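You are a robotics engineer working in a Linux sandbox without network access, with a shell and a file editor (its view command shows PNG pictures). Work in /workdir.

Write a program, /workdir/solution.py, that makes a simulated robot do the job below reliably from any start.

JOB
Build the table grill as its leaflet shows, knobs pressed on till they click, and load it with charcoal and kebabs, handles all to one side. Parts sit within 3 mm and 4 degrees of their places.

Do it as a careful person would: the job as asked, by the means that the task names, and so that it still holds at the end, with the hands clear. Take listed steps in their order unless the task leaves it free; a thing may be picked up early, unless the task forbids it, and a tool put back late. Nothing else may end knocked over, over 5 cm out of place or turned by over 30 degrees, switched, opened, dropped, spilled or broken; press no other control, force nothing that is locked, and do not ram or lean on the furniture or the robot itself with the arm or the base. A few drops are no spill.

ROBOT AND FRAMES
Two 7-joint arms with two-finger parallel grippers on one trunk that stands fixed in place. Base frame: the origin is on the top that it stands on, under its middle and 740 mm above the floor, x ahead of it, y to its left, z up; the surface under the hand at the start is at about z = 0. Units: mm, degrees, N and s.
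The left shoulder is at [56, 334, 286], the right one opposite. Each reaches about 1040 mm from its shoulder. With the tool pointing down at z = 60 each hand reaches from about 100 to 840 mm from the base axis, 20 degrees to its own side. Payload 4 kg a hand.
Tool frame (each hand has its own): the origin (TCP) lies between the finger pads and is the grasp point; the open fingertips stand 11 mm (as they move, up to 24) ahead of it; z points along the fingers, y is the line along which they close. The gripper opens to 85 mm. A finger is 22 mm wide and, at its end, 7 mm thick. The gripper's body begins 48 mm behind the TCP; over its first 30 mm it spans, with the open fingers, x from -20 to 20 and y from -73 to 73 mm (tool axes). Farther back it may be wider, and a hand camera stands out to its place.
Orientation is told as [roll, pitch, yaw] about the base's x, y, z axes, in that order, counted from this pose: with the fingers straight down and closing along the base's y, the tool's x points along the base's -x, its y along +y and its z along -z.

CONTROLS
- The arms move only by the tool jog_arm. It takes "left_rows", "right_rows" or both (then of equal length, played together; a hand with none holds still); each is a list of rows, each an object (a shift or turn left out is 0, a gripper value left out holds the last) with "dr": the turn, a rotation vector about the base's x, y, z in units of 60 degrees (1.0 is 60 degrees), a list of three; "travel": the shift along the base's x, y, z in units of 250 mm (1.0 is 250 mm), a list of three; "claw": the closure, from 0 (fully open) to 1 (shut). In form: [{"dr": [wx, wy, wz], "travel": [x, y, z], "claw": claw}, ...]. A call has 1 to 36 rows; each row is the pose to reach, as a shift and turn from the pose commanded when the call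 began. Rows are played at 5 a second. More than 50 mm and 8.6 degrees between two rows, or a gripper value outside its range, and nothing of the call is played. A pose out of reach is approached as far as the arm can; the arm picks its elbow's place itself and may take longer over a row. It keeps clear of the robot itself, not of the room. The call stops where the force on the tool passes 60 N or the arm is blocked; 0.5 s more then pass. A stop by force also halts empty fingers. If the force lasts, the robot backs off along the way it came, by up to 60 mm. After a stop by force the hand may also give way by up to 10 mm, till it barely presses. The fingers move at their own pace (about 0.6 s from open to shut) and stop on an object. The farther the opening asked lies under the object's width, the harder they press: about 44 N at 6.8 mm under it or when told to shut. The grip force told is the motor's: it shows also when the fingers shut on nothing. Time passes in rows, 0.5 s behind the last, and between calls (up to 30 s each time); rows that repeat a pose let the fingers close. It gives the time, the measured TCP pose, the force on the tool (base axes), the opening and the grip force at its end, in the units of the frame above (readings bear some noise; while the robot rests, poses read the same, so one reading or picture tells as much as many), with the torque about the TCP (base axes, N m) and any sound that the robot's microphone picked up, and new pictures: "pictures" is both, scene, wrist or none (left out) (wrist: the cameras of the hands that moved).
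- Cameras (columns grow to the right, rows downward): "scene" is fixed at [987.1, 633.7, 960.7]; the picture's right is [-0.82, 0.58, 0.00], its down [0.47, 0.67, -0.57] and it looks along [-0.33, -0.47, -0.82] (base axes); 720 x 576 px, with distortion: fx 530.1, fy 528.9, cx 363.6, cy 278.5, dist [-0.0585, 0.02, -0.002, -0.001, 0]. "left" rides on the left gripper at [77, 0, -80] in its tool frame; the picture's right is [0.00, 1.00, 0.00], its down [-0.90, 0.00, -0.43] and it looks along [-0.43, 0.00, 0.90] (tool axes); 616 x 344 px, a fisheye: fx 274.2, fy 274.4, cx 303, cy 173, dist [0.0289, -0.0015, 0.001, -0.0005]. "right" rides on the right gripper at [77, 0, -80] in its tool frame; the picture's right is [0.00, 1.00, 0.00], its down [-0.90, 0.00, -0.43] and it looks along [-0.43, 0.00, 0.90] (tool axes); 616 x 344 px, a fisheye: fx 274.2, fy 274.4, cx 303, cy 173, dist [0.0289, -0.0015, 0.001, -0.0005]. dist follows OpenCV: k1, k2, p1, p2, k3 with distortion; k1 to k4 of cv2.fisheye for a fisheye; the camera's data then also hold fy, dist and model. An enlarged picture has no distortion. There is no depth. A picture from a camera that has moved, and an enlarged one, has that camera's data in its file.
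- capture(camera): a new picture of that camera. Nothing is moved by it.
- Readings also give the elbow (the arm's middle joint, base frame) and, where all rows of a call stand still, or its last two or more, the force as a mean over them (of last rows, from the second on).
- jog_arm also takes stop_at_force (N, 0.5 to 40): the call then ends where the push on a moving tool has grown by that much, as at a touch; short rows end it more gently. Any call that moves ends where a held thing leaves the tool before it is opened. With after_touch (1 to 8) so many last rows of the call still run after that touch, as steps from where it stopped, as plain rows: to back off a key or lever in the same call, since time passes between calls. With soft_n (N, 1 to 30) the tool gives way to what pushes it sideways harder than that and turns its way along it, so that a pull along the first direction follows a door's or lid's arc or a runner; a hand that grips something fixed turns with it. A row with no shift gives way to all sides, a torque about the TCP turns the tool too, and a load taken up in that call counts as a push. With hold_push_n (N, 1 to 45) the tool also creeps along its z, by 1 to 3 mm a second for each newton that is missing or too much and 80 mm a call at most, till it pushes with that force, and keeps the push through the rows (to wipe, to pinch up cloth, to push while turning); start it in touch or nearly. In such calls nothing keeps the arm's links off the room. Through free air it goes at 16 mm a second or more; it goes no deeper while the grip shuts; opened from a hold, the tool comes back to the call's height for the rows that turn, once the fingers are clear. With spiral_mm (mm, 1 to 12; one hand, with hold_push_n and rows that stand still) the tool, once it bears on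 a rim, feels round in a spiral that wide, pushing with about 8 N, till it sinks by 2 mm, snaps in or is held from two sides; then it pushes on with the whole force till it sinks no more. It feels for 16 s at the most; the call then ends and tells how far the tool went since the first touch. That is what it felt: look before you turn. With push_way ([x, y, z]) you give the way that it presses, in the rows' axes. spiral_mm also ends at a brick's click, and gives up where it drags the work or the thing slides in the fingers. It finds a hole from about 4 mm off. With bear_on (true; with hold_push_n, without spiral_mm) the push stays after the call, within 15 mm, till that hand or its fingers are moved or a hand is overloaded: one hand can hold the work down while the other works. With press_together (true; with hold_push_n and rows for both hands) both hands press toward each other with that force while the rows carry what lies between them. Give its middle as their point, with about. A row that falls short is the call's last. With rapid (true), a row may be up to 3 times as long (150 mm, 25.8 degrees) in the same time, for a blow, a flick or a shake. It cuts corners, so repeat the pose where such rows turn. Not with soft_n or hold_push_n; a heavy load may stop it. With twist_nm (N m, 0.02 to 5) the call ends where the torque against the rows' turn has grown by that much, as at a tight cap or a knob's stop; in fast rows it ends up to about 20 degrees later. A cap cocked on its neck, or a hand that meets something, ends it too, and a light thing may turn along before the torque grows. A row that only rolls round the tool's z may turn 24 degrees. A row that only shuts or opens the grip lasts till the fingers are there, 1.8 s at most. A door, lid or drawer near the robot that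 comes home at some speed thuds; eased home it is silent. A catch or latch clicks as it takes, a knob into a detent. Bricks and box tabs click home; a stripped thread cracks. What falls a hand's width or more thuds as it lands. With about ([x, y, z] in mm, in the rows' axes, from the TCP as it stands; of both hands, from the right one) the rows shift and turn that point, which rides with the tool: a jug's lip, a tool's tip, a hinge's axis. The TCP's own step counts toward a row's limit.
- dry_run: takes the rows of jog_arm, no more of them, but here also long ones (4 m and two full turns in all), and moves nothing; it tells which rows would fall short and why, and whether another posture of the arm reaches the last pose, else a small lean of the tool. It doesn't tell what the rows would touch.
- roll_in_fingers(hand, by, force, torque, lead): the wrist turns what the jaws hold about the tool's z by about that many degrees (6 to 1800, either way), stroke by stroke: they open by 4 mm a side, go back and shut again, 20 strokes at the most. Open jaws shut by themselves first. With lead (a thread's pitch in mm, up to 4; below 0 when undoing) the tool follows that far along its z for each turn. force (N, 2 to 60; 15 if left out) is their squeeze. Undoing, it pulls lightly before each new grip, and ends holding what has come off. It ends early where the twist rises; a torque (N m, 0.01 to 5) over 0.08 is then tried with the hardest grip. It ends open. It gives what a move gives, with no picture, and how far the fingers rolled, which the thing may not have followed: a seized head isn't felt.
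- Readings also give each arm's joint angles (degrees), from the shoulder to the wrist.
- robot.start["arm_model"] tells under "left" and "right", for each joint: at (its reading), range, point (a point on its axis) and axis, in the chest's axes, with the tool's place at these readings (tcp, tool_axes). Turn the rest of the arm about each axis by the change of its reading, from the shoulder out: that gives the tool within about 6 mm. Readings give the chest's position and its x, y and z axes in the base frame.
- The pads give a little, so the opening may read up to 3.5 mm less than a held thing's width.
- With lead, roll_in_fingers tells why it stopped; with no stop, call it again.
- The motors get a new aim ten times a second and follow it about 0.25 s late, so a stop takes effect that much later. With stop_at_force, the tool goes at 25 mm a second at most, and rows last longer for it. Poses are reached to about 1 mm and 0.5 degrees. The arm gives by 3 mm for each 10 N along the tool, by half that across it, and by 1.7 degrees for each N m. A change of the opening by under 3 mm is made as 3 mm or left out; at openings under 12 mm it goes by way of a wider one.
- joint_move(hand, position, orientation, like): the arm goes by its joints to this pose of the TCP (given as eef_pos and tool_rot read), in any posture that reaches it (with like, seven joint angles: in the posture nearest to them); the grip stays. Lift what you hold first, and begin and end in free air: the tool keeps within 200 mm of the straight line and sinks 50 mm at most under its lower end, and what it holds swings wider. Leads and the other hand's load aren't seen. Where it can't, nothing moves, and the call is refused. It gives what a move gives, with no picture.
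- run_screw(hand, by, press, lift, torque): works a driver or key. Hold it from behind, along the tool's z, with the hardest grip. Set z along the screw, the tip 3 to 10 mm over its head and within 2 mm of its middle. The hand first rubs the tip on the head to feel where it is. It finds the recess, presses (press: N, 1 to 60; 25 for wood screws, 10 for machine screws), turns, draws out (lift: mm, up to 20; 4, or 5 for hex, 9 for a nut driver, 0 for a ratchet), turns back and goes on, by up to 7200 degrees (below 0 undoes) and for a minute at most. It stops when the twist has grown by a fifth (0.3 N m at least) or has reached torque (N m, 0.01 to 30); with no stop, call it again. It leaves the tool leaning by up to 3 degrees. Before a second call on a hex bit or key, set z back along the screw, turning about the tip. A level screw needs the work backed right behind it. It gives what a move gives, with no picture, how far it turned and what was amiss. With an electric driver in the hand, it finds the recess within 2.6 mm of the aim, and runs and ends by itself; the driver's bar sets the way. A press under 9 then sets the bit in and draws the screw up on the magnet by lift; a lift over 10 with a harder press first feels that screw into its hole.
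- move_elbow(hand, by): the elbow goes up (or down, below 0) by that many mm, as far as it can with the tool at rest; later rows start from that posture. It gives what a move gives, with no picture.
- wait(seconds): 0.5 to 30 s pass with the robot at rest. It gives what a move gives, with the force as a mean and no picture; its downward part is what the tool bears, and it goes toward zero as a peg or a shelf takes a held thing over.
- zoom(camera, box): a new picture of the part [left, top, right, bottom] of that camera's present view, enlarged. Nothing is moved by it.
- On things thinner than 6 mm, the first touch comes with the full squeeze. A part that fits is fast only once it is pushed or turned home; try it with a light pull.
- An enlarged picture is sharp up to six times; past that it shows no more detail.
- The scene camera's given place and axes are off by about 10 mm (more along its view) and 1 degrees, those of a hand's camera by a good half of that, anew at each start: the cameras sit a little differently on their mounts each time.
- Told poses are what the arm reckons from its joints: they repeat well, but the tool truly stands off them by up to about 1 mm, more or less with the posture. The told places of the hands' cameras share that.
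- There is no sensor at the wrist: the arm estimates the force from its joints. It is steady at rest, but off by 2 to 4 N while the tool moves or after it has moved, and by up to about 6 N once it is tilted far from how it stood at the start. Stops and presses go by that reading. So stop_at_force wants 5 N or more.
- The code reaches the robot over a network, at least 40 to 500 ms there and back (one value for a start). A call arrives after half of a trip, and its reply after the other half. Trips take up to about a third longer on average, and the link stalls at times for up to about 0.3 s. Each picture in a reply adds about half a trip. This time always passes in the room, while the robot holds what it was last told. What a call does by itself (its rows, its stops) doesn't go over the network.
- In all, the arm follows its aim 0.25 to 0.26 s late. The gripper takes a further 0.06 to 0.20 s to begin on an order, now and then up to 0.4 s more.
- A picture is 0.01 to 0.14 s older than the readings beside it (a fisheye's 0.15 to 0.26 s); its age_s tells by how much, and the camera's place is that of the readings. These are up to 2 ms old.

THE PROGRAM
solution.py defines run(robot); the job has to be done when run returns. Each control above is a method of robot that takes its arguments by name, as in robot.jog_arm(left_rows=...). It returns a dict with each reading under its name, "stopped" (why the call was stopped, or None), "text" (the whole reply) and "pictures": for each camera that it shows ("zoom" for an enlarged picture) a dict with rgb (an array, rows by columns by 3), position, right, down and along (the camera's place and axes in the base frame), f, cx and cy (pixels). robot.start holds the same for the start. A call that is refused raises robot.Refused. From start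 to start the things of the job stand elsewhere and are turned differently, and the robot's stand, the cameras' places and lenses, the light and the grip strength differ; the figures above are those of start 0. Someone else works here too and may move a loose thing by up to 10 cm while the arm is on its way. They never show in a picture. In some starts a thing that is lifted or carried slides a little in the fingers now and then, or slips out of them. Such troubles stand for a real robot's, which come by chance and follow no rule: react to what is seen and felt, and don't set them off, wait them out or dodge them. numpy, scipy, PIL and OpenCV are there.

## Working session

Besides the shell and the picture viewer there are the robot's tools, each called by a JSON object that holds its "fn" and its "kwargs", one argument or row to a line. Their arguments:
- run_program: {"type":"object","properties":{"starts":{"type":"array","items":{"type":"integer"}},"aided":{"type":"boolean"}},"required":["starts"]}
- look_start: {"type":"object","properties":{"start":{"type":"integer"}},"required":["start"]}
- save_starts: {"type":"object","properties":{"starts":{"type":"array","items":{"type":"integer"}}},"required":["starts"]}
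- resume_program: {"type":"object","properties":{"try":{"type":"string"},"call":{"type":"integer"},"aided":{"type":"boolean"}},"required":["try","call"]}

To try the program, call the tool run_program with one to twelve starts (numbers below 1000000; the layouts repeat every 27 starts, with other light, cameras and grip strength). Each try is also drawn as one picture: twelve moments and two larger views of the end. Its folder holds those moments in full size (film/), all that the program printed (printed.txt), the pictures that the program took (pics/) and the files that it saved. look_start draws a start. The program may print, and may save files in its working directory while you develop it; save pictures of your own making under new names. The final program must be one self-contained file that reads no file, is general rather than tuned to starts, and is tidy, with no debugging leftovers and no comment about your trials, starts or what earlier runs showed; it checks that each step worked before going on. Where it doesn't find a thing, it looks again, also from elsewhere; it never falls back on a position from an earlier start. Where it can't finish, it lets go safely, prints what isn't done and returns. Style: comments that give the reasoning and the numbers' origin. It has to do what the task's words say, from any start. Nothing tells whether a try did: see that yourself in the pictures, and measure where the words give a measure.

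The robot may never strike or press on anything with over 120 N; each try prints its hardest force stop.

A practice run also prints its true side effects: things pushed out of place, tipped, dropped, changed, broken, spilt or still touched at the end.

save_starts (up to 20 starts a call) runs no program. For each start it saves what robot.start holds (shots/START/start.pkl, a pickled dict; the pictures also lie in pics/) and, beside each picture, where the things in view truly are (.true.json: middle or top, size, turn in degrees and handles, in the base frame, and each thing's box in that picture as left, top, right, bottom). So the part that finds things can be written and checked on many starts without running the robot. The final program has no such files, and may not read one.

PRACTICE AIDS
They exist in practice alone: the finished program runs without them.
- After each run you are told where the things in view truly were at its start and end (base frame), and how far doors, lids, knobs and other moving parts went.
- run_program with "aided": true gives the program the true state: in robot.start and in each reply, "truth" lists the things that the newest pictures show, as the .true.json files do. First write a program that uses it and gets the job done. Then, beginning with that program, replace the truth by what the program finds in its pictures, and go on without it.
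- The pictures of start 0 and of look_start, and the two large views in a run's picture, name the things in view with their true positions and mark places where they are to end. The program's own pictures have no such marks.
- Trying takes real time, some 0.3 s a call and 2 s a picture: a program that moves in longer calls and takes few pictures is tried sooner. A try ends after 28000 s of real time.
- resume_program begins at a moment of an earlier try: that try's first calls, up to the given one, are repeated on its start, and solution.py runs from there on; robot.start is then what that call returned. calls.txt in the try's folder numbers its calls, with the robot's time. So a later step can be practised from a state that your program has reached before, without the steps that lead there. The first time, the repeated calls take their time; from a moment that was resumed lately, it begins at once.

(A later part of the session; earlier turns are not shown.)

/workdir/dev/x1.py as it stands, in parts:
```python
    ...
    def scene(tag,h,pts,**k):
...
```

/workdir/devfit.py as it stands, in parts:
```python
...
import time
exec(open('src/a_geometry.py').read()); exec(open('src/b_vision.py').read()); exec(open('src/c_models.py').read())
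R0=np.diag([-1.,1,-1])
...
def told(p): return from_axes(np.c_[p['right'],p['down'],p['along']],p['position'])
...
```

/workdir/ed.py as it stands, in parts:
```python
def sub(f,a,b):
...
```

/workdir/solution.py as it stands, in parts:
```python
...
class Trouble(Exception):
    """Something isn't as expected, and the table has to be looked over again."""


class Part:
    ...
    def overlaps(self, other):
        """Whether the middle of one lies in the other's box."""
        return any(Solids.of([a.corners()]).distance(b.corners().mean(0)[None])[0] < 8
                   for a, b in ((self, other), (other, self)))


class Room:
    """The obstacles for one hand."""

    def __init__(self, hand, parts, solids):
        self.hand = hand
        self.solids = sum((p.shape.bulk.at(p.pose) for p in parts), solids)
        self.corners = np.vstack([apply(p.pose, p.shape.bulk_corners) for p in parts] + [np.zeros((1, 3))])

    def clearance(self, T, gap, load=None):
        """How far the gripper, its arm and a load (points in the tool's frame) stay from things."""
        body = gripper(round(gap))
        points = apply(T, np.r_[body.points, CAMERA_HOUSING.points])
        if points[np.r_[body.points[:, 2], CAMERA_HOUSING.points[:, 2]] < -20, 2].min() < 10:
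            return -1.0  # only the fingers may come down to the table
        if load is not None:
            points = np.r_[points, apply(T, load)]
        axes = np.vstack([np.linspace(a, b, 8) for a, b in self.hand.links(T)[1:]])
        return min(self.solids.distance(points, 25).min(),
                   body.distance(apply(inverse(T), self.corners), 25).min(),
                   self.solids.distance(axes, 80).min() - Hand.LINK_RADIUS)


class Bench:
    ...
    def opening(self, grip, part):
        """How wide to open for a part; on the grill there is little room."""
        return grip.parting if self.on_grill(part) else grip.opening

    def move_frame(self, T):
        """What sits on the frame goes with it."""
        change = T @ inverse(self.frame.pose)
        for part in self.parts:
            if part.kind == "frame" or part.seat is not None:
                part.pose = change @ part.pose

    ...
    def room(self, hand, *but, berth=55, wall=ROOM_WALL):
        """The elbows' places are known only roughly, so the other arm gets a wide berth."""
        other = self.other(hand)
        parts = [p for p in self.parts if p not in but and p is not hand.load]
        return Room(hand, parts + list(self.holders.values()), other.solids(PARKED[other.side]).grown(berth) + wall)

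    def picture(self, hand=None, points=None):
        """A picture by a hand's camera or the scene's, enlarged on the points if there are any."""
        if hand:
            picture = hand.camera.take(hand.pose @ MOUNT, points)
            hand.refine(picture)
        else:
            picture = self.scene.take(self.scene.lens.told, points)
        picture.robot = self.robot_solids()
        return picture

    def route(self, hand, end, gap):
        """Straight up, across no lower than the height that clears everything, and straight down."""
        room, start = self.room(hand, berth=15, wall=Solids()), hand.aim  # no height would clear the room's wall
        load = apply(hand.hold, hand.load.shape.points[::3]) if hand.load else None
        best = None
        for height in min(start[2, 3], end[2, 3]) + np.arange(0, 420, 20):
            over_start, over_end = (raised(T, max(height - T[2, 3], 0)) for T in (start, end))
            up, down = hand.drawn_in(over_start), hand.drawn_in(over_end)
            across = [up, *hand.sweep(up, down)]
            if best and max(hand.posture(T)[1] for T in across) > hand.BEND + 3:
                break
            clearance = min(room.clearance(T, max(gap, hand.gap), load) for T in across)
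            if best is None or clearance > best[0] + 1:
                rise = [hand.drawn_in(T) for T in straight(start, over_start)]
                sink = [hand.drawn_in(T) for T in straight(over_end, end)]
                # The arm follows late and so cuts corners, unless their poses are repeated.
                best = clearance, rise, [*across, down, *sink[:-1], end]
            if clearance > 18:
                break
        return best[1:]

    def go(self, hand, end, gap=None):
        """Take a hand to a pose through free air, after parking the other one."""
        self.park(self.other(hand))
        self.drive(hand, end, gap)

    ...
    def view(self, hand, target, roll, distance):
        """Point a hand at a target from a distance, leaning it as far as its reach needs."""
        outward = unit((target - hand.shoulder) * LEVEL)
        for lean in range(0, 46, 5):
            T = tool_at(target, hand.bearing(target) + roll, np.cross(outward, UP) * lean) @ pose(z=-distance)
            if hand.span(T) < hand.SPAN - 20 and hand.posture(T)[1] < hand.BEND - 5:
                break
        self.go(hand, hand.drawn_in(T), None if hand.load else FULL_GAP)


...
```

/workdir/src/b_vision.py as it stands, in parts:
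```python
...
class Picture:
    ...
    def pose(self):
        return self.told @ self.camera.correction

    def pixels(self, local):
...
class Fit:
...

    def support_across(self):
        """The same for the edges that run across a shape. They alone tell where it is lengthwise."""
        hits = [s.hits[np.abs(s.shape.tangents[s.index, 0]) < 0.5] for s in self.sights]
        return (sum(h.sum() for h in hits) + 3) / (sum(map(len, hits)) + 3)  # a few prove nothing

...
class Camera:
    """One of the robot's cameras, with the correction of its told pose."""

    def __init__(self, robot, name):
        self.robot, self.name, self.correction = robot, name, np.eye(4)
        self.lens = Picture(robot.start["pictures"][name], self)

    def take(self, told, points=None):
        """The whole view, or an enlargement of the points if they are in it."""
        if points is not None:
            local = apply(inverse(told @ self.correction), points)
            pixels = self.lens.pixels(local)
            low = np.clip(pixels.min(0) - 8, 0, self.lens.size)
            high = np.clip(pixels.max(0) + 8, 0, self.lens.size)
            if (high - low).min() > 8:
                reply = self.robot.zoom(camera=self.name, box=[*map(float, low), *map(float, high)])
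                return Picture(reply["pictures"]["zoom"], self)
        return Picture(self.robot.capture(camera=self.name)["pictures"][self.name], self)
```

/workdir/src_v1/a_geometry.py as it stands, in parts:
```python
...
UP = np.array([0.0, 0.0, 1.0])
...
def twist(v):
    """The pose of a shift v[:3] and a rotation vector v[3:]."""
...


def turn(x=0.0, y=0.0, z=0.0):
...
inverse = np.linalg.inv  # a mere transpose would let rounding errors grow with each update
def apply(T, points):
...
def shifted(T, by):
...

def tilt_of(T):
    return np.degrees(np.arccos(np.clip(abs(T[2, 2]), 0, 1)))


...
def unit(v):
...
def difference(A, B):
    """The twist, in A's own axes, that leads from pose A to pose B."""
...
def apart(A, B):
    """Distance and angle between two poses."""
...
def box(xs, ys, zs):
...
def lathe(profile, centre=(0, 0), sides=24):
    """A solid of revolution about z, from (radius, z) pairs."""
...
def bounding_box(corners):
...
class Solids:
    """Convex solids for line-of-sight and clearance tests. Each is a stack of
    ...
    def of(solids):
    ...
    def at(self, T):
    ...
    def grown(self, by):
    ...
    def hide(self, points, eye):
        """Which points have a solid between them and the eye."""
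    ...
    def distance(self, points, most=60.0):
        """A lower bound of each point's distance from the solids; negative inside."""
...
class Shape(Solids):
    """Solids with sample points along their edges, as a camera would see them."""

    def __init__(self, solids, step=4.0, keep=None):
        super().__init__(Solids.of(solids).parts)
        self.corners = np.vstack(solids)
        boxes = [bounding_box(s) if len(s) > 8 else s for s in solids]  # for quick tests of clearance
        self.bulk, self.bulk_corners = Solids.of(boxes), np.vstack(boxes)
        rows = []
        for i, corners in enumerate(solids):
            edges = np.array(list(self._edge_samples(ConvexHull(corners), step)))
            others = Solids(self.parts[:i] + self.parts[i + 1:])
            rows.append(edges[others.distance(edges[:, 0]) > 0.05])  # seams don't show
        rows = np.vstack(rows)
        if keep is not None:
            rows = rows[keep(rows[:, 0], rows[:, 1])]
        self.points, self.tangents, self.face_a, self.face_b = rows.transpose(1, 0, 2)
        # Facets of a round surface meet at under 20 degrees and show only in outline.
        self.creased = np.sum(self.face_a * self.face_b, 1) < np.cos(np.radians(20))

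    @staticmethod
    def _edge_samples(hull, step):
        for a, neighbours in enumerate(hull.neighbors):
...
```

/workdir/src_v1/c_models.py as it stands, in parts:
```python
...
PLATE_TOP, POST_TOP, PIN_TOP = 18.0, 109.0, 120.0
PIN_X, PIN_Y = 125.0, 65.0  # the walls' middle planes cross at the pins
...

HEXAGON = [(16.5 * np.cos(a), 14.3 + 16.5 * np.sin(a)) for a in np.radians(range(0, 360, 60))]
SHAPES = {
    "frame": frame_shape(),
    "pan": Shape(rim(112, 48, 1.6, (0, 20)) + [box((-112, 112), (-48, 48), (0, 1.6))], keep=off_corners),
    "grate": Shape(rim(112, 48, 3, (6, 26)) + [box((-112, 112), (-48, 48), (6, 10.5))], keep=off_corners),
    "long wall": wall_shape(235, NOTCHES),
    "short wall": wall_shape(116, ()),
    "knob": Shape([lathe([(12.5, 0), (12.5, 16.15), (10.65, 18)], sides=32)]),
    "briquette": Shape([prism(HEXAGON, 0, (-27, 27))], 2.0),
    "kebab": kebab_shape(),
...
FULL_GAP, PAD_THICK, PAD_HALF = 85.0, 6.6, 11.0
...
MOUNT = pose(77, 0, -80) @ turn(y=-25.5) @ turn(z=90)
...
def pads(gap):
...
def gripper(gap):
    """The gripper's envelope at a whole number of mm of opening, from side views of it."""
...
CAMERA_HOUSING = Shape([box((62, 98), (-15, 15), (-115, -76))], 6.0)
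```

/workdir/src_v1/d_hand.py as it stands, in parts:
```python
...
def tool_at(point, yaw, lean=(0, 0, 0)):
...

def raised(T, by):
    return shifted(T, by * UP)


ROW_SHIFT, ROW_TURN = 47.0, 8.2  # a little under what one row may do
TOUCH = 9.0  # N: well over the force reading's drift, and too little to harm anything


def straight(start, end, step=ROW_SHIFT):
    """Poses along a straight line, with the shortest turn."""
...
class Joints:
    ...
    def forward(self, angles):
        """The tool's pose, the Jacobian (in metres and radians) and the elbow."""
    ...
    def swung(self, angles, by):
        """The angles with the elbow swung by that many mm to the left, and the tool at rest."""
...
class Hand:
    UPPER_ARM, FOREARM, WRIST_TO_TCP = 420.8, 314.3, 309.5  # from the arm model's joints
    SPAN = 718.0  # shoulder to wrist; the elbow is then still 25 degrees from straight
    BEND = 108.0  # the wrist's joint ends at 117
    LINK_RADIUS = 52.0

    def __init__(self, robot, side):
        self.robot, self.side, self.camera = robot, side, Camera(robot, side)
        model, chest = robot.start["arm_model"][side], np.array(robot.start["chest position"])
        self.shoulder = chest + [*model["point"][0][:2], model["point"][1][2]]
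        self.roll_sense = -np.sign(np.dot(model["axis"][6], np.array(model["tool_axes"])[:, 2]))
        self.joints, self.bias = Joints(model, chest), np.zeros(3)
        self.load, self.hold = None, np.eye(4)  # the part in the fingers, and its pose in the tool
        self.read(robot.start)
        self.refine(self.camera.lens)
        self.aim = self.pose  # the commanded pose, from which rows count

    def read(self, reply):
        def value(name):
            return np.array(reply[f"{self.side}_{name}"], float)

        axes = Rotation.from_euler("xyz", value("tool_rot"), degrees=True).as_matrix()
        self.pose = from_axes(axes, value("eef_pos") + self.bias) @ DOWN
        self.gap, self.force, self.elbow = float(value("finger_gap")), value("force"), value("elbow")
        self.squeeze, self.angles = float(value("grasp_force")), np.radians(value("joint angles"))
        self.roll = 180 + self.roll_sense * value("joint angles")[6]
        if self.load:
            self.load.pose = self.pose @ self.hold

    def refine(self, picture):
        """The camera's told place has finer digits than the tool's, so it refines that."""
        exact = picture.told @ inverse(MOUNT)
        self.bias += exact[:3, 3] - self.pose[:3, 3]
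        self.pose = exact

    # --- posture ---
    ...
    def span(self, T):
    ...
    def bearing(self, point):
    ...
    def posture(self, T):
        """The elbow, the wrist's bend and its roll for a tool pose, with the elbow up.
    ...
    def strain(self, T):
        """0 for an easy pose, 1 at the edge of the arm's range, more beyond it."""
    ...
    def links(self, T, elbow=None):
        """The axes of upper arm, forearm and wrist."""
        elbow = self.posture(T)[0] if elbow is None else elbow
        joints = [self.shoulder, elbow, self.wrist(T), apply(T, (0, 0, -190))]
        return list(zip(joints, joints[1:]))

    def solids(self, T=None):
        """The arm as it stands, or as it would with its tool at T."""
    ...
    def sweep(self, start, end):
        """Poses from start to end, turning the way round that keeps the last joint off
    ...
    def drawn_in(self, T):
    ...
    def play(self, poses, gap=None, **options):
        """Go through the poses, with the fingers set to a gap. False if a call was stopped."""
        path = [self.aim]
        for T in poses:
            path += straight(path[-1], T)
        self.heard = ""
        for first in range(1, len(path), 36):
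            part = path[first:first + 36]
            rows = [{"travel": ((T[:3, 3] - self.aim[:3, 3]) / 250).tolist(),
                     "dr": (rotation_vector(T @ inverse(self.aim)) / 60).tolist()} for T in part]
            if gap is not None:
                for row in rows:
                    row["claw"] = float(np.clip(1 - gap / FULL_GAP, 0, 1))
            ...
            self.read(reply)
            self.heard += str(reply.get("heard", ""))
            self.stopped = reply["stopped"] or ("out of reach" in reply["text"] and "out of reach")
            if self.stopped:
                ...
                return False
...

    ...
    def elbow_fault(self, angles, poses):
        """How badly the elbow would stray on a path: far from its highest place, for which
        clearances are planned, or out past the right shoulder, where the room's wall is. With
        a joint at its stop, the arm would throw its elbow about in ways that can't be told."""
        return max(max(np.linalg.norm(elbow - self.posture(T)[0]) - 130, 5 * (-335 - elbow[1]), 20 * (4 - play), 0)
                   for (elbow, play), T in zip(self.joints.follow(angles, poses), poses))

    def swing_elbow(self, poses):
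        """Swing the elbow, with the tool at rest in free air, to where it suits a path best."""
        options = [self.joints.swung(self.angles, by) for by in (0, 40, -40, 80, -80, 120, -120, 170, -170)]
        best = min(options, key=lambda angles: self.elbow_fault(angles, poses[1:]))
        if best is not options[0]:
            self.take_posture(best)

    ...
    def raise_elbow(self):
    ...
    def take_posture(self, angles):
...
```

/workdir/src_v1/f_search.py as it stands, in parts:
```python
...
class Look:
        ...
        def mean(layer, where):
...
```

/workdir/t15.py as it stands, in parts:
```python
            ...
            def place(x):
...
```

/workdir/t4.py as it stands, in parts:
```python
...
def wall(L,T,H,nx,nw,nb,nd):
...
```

View /workdir/runs/018_start14/fits/0242_trouble.jpg

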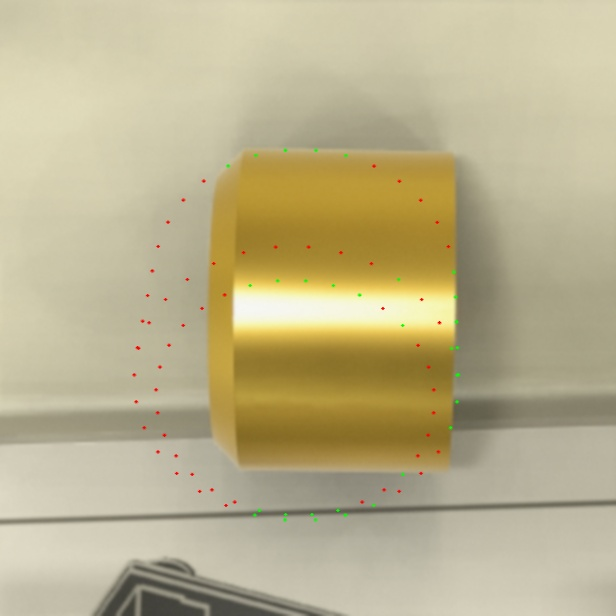

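```bash
cd /workdir && python - <<'EOF'
from ed import sub
# geometry
sub('a_geometry.py','''    """Solids with sample points along their edges, as a camera would see them."""

    def __init__(self, solids, step=4.0, keep=None):
        super().__init__(Solids.of(solids).parts)
        self.corners = np.vstack(solids)
''','''    """Solids with sample points along their edges, as a camera would see them. Marks
    are lines on a face, each given by its two ends and the face's normal."""

    def __init__(self, solids, step=4.0, keep=None, marks=()):
        super().__init__(Solids.of(solids).parts)
        self.corners = np.vstack(solids)
        self.box = bounding_box(self.corners)
        self.middle = self.box.mean(0)
''')
sub('a_geometry.py','''        self.points, self.tangents, self.face_a, self.face_b = rows.transpose(1, 0, 2)
        # Facets of a round surface meet at under 20 degrees and show only in outline.
        self.creased = np.sum(self.face_a * self.face_b, 1) < np.cos(np.radians(20))
''','''        # Facets of a round surface meet at under 20 degrees and show only in outline.
        self.creased = np.r_[np.sum(rows[:, 2] * rows[:, 3], 1) < np.cos(np.radians(20)), np.ones(len(marks), bool)]
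        rows = np.array([*rows, *(((p + q) / 2, unit(q - p), normal, normal) for p, q, normal in marks)])
        self.points, self.tangents, self.face_a, self.face_b = rows.transpose(1, 0, 2)
''')
sub('a_geometry.py','''def tilt_of(T):
    return np.degrees(np.arccos(np.clip(abs(T[2, 2]), 0, 1)))''','''def tilt_of(T):
    """How far a pose's z axis is from the vertical, either way up."""
    return np.degrees(np.arccos(np.clip(abs(T[2, 2]), 0, 1)))''')
# vision
sub('b_vision.py','''        return self.told @ self.camera.correction
''','''        return shifted(self.told @ self.camera.correction, self.camera.offset)
''')
sub('b_vision.py','''    """One of the robot's cameras, with the correction of its told pose."""

    def __init__(self, robot, name):
        self.robot, self.name, self.correction = robot, name, np.eye(4)
''','''    """One of the robot's cameras, with what its told pose is off by: a correction in
    its own frame, and the offset of the arm that carries it."""

    def __init__(self, robot, name):
        self.robot, self.name = robot, name
        self.correction, self.offset = np.eye(4), np.zeros(3)
''')
sub('b_vision.py','''    def support_across(self):''','''    def merit(self):
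        """The samples that lie on an edge, less those that don't; it tells rival poses apart."""
        return sum(2 * s.hits.sum() - len(s.hits) for s in self.sights)

    def support_across(self):''')
# models
sub('c_models.py','''HEXAGON =''','''def knob_shape():
    """The chamfer and the hole for the pin tell its top from its bottom."""
    hole = lathe([(3.3, 0)], sides=20)
    return Shape([lathe([(12.5, 0), (12.5, 16.15), (10.65, 18)], sides=32)],
                 marks=[(p, q, -UP) for p, q in zip(hole, np.roll(hole, 1, 0))])


KNOB_ON_SIDE = pose(z=12.5) @ turn(y=90) @ pose(z=-9)
KNOB_ON_TOP = pose(z=18) @ turn(y=180)
HEXAGON =''')
sub('c_models.py','''Shape([lathe([(12.5, 0), (12.5, 16.15), (10.65, 18)], sides=32)]),
    "briq''','''knob_shape(),
    "briq''')
# hand
sub('d_hand.py','''def raised(T, by):
    return shifted(T, by * UP)
''','''def raised(T, by):
    return shifted(T, by * UP)


def backed(T, by):
    """A tool pose drawn back from a grip: upward, but in the plane of the pads."""
    return shifted(T, by * unit(UP - T[2, 1] * T[:3, 1]))
''')
sub('d_hand.py','''    LINK_RADIUS = 52.0
''','''    LINK_RADIUS = 52.0
    ELBOW_LIMIT = -335.0  # the least y of an elbow: farther out, the upper arm meets the room's wall
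''')
sub('d_hand.py','''        self.read(robot.start)
        self.refine''','''        self.heard, self.stopped = "", None
        self.read(robot.start)
        self.refine''')
sub('d_hand.py','''        self.roll = 180 + self.roll_sense * value("joint angles")[6]
''','''        self.roll = 180 + self.roll_sense * value("joint angles")[6]
        self.heard += str(reply.get("heard", ""))
''')
sub('d_hand.py','''        self.heard = ""
        for first''','''        for first''')
sub('d_hand.py','''            self.heard += str(reply.get("heard", ""))
            self.stopped''','''            self.stopped''')
sub('d_hand.py','''        exact = picture.told @ inverse(MOUNT)
        self.bias += exact[:3, 3] - self.pose[:3, 3]
        self.pose = exact
''','''        exact = shifted(picture.told, self.camera.offset) @ inverse(MOUNT)
        self.bias += exact[:3, 3] - self.pose[:3, 3]
        self.pose = exact

    def correct_by(self, offset):
        """Add an offset to all that this arm tells of its place."""
        self.camera.offset += offset
        self.bias += offset
        self.pose, self.aim = shifted(self.pose, offset), shifted(self.aim, offset)
''')
sub('d_hand.py','''        clearances are planned, or out past the right shoulder, where the room's wall is. With
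        a joint at its stop, the arm would throw its elbow about in ways that can't be told."""
        return max(max(np.linalg.norm(elbow - self.posture(T)[0]) - 130, 5 * (-335 - elbow[1]), 20 * (4 - play), 0)
                   for''','''        clearances are planned, or toward the room's wall. With a joint at its stop, the arm
        would throw its elbow about in ways that can't be told."""
        return max(max(np.linalg.norm(elbow - self.posture(T)[0]) - 130,
                       5 * (self.ELBOW_LIMIT - elbow[1]), 20 * (4 - play), 0)
                   for''')
sub('d_hand.py','''        options = [self.joints.swung(self.angles, by) for by in (0, 40, -40, 80, -80, 120, -120, 170, -170)]
        best = min(options, key=lambda angles: self.elbow_fault(angles, poses[1:]))
        if best is not options[0]:
            self.take_posture(best)''','''        swung = [self.joints.swung(self.angles, by) for by in (40, -40, 80, -80, 120, -120, 170, -170)]
        options = [a for a in swung if self.joints.forward(a)[2][1] > min(self.ELBOW_LIMIT - 5, self.elbow[1])]
        best = min([self.angles, *options], key=lambda angles: self.elbow_fault(angles, poses[1:]))
        if best is not self.angles:
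            self.take_posture(best)''')
EOF
cat > src/g_bench.py <<'EOF'


# ----------------------------------------------------------------------------
# What the robot knows of the table, and how it moves over it.
# ----------------------------------------------------------------------------
ROOM_WALL = Solids.of([box((-200, 1200), (-700, -425), (0, 1200))])  # along the table's right edge
PARKED = {"left": tool_at((390, 440, 350), 90), "right": tool_at((390, -270, 350), -90)}
LEVEL = np.array([1.0, 1.0, 0.0])


class Trouble(Exception):
    """Something isn't as expected, and the table has to be looked over again."""


class Part:
    def __init__(self, kind, T):
        self.kind, self.shape, self.pose = kind, SHAPES[kind], T
        self.seat = None  # once it sits on the frame
        self.home, self.grip = None, None  # where and how it was last taken up

    @property
    def middle(self):
        return apply(self.pose, self.shape.middle)

    def corners(self, T=None):
        return apply(self.pose if T is None else T, self.shape.box)

    def samples(self):
        """Some forty points of its edges."""
        return apply(self.pose, self.shape.points[::1 + len(self.shape.points) // 40])

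    def overlaps(self, other):
        """Whether the middle of one lies in the other's box."""
        return any(Solids.of([a.corners()]).distance(b.middle[None])[0] < 8 for a, b in ((self, other), (other, self)))


class Room:
    """The obstacles for one hand."""

    def __init__(self, hand, parts, solids):
        self.hand = hand
        self.solids = sum((p.shape.bulk.at(p.pose) for p in parts), solids)
        self.corners = np.vstack([apply(p.pose, p.shape.bulk_corners) for p in parts] + [np.zeros((1, 3))])

    def clearance(self, T, gap):
        """How far the gripper and its arm stay from things; negative if they would meet the table."""
        body = gripper(round(gap))
        local = np.r_[body.points, CAMERA_HOUSING.points]
        points = apply(T, local)
        if np.any(points[:, 2] < np.where(local[:, 2] < -20, 10, 1.5)):  # only the fingers may come near it
            return -1.0
        axes = np.vstack([np.linspace(a, b, 8) for a, b in self.hand.links(T)[1:]])
        return min(self.solids.distance(points, 25).min(),
                   body.distance(apply(inverse(T), self.corners), 25).min(),
                   self.solids.distance(axes, 80).min() - Hand.LINK_RADIUS)

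    def clearance_of(self, shape, T):
        """How far a part at the pose T stays from things."""
        return min(self.solids.distance(apply(T, shape.points[::3]), 30).min(),
                   shape.bulk.distance(apply(inverse(T), self.corners), 30).min())

    def risk(self, poses, gap):
        """How closely a path shaves things. The arm cuts corners by some 10 mm, and a load sags."""
        risk, load = 0.0, self.hand.load
        for T in poses:
            risk += max(0, 18 - self.clearance(T, gap)) ** 2
            if load:
                T = T @ self.hand.hold
                risk += max(0, 25 - min(self.clearance_of(load.shape, T), load.corners(T)[:, 2].min())) ** 2
        return risk


class Bench:
    def __init__(self, robot):
        self.hands = [Hand(robot, "left"), Hand(robot, "right")]
        self.scene = Camera(robot, "scene")
        self.scene.lens.robot = self.robot_solids()
        self.parts = []
        self.holders = []  # the rack and the tray, which matter only as obstacles
        self.table = Solids()  # the space over what is surely table top

    def robot_solids(self):
        return self.hands[0].solids() + self.hands[1].solids()

    def all(self, kind):
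        return [p for p in self.parts if p.kind == kind]

    @property
    def frame(self):
        return self.all("frame")[0]

    def on_grill(self, part):
        x, y, z = apply(inverse(self.frame.pose), part.middle)
        return abs(x) < PIN_X + 10 and abs(y) < PIN_Y + 10 and z > PLATE_TOP

    def opening(self, grip, part):
        """How wide to open for a part; on the grill there is little room."""
        return grip.parting if self.on_grill(part) else grip.opening

    def move_frame(self, T):
        """What sits on the frame goes with it."""
        change = T @ inverse(self.frame.pose)
        for part in self.parts:
            if part.kind == "frame" or part.seat is not None:
                part.pose = change @ part.pose

    def screens(self, *but):
        return sum((p.shape.at(p.pose) for p in self.parts if p not in but), Solids())

    def other(self, hand):
        return self.hands[hand is self.hands[0]]

    def room(self, hand, *but, berth=55, wall=ROOM_WALL):
        """The elbows' places are known only roughly, so the other arm gets a wide berth."""
        other = self.other(hand)
        parts = [p for p in self.parts if p not in but and p is not hand.load]
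        return Room(hand, parts + self.holders, other.solids(PARKED[other.side]).grown(berth) + wall)

    # --- moving ---
    def route(self, hand, end, gap):
        """Straight up, across no lower than the height that clears everything, and straight down."""
        room, start = self.room(hand, berth=15, wall=Solids()), hand.aim  # no height would clear the room's wall
        best = None
        for height in min(start[2, 3], end[2, 3]) + np.arange(0, 420, 20):
            over_start, over_end = (raised(T, max(height - T[2, 3], 0)) for T in (start, end))
            up, down = hand.drawn_in(over_start), hand.drawn_in(over_end)
            across = [up, *hand.sweep(up, down)]
            if best and max(hand.posture(T)[1] for T in across) > hand.BEND + 3:
                break
            midway = [a @ twist(difference(a, b) / 2) for a, b in zip(across, across[1:])]
            risk = room.risk(across + midway, max(gap, hand.gap))
            if best is None or risk < best[0] - 10:
                rise = [hand.drawn_in(T) for T in straight(start, over_start)]
                sink = [hand.drawn_in(T) for T in straight(over_end, end)]
                # The arm follows late and so cuts corners, unless their poses are repeated.
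                best = risk, rise, [*across, down, *sink[:-1], end]
            if risk < 10:
                break
        return best[1:]

    def go(self, hand, end, gap=None):
        """Take a hand to a pose through free air, after parking the other one."""
        self.park(self.other(hand))
        self.drive(hand, end, gap)

    def park(self, *hands):
        for hand in hands:
            if apart(hand.pose, PARKED[hand.side])[0] > 20:
                self.drive(hand, PARKED[hand.side], None)

    def drive(self, hand, end, gap):
        def travel(poses):
            if not hand.travel(poses, gap):
                if "upper arm" in hand.stopped:
                    hand.raise_elbow()
                raise Trouble(f"the {hand.side} arm was {hand.stopped}")

        rise, onward = self.route(hand, end, hand.gap if gap is None else gap)
        if hand.elbow_fault(hand.angles, rise + onward) > 25:
            travel(rise)
            hand.swing_elbow(onward)
            rise = []
        travel(rise + onward)

    # --- looking ---
    def picture(self, hand=None, points=None):
        """A picture by a hand's camera or the scene's, enlarged on the points if there are any."""
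        if hand:
            picture = hand.camera.take(hand.pose @ MOUNT, points)
            hand.refine(picture)
        else:
            picture = self.scene.take(self.scene.lens.told, points)
        picture.robot = self.robot_solids()
        return picture

    def view(self, hand, target, roll, distance):
        """Point a hand at a target from a distance, leaning it as far as its reach needs."""
        outward = unit((target - hand.shoulder) * LEVEL)
        for lean in range(0, 46, 5):
            T = tool_at(target, hand.bearing(target) + roll, np.cross(outward, UP) * lean) @ pose(z=-distance)
            if hand.span(T) < hand.SPAN - 20 and hand.posture(T)[1] < hand.BEND - 5:
                break
        self.go(hand, hand.drawn_in(T), FULL_GAP)

    def viewpoints(self, hand, parts, distance):
        """Three tool poses, aslant and far apart, from which little hides some parts."""
        points = np.vstack([p.samples() for p in parts])
        room, screens, options = self.room(hand), self.screens(*parts), []
        leans = [apply(pose(yaw=yaw), (lean, 0, 0)) for lean in (12, 30) for yaw in range(0, 360, 45)]
        for yaw, lean in itertools.product(range(0, 360, 45), leans):
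            T = tool_at(points.mean(0), yaw, lean) @ pose(z=-distance)
            if hand.strain(T) < 0.7 and room.clearance(T, FULL_GAP) > 20:
                eye = (T @ MOUNT)[:3, 3]
                options.append((T, unit(eye - points.mean(0)), 1 - screens.hide(points, eye).mean()))
        poses, sides = [], [UP]
        for _ in range(min(3, len(options))):
            T, side, _ = max(options, key=lambda o: o[2] ** 2 * np.linalg.norm(o[1] - sides, axis=1).min())
            poses.append(T)
            sides.append(side)
        return sorted(poses, key=lambda T: hand.posture(T)[2], reverse=hand.roll > 180)

    def look_closely(self, parts, *also):
        """Enlarged pictures of some parts from three sides, and the wide ones from there."""
        window = np.vstack([p.corners() for p in (*parts, *also)])
        hand = min(self.hands, key=lambda h: np.linalg.norm(h.shoulder - window.mean(0)))
        close, wide = [], []
        for T in self.viewpoints(hand, parts, 120 + np.ptp(window, 0).max() / 2):
            self.go(hand, T, FULL_GAP)
            close.append(self.picture(hand, np.r_[window - 15, window + 15, window + [15, -15, 0], window - [15, -15, 0]]))
            wide.append(self.picture(hand))
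        return close, wide
EOF
```

```text
(no output)
```

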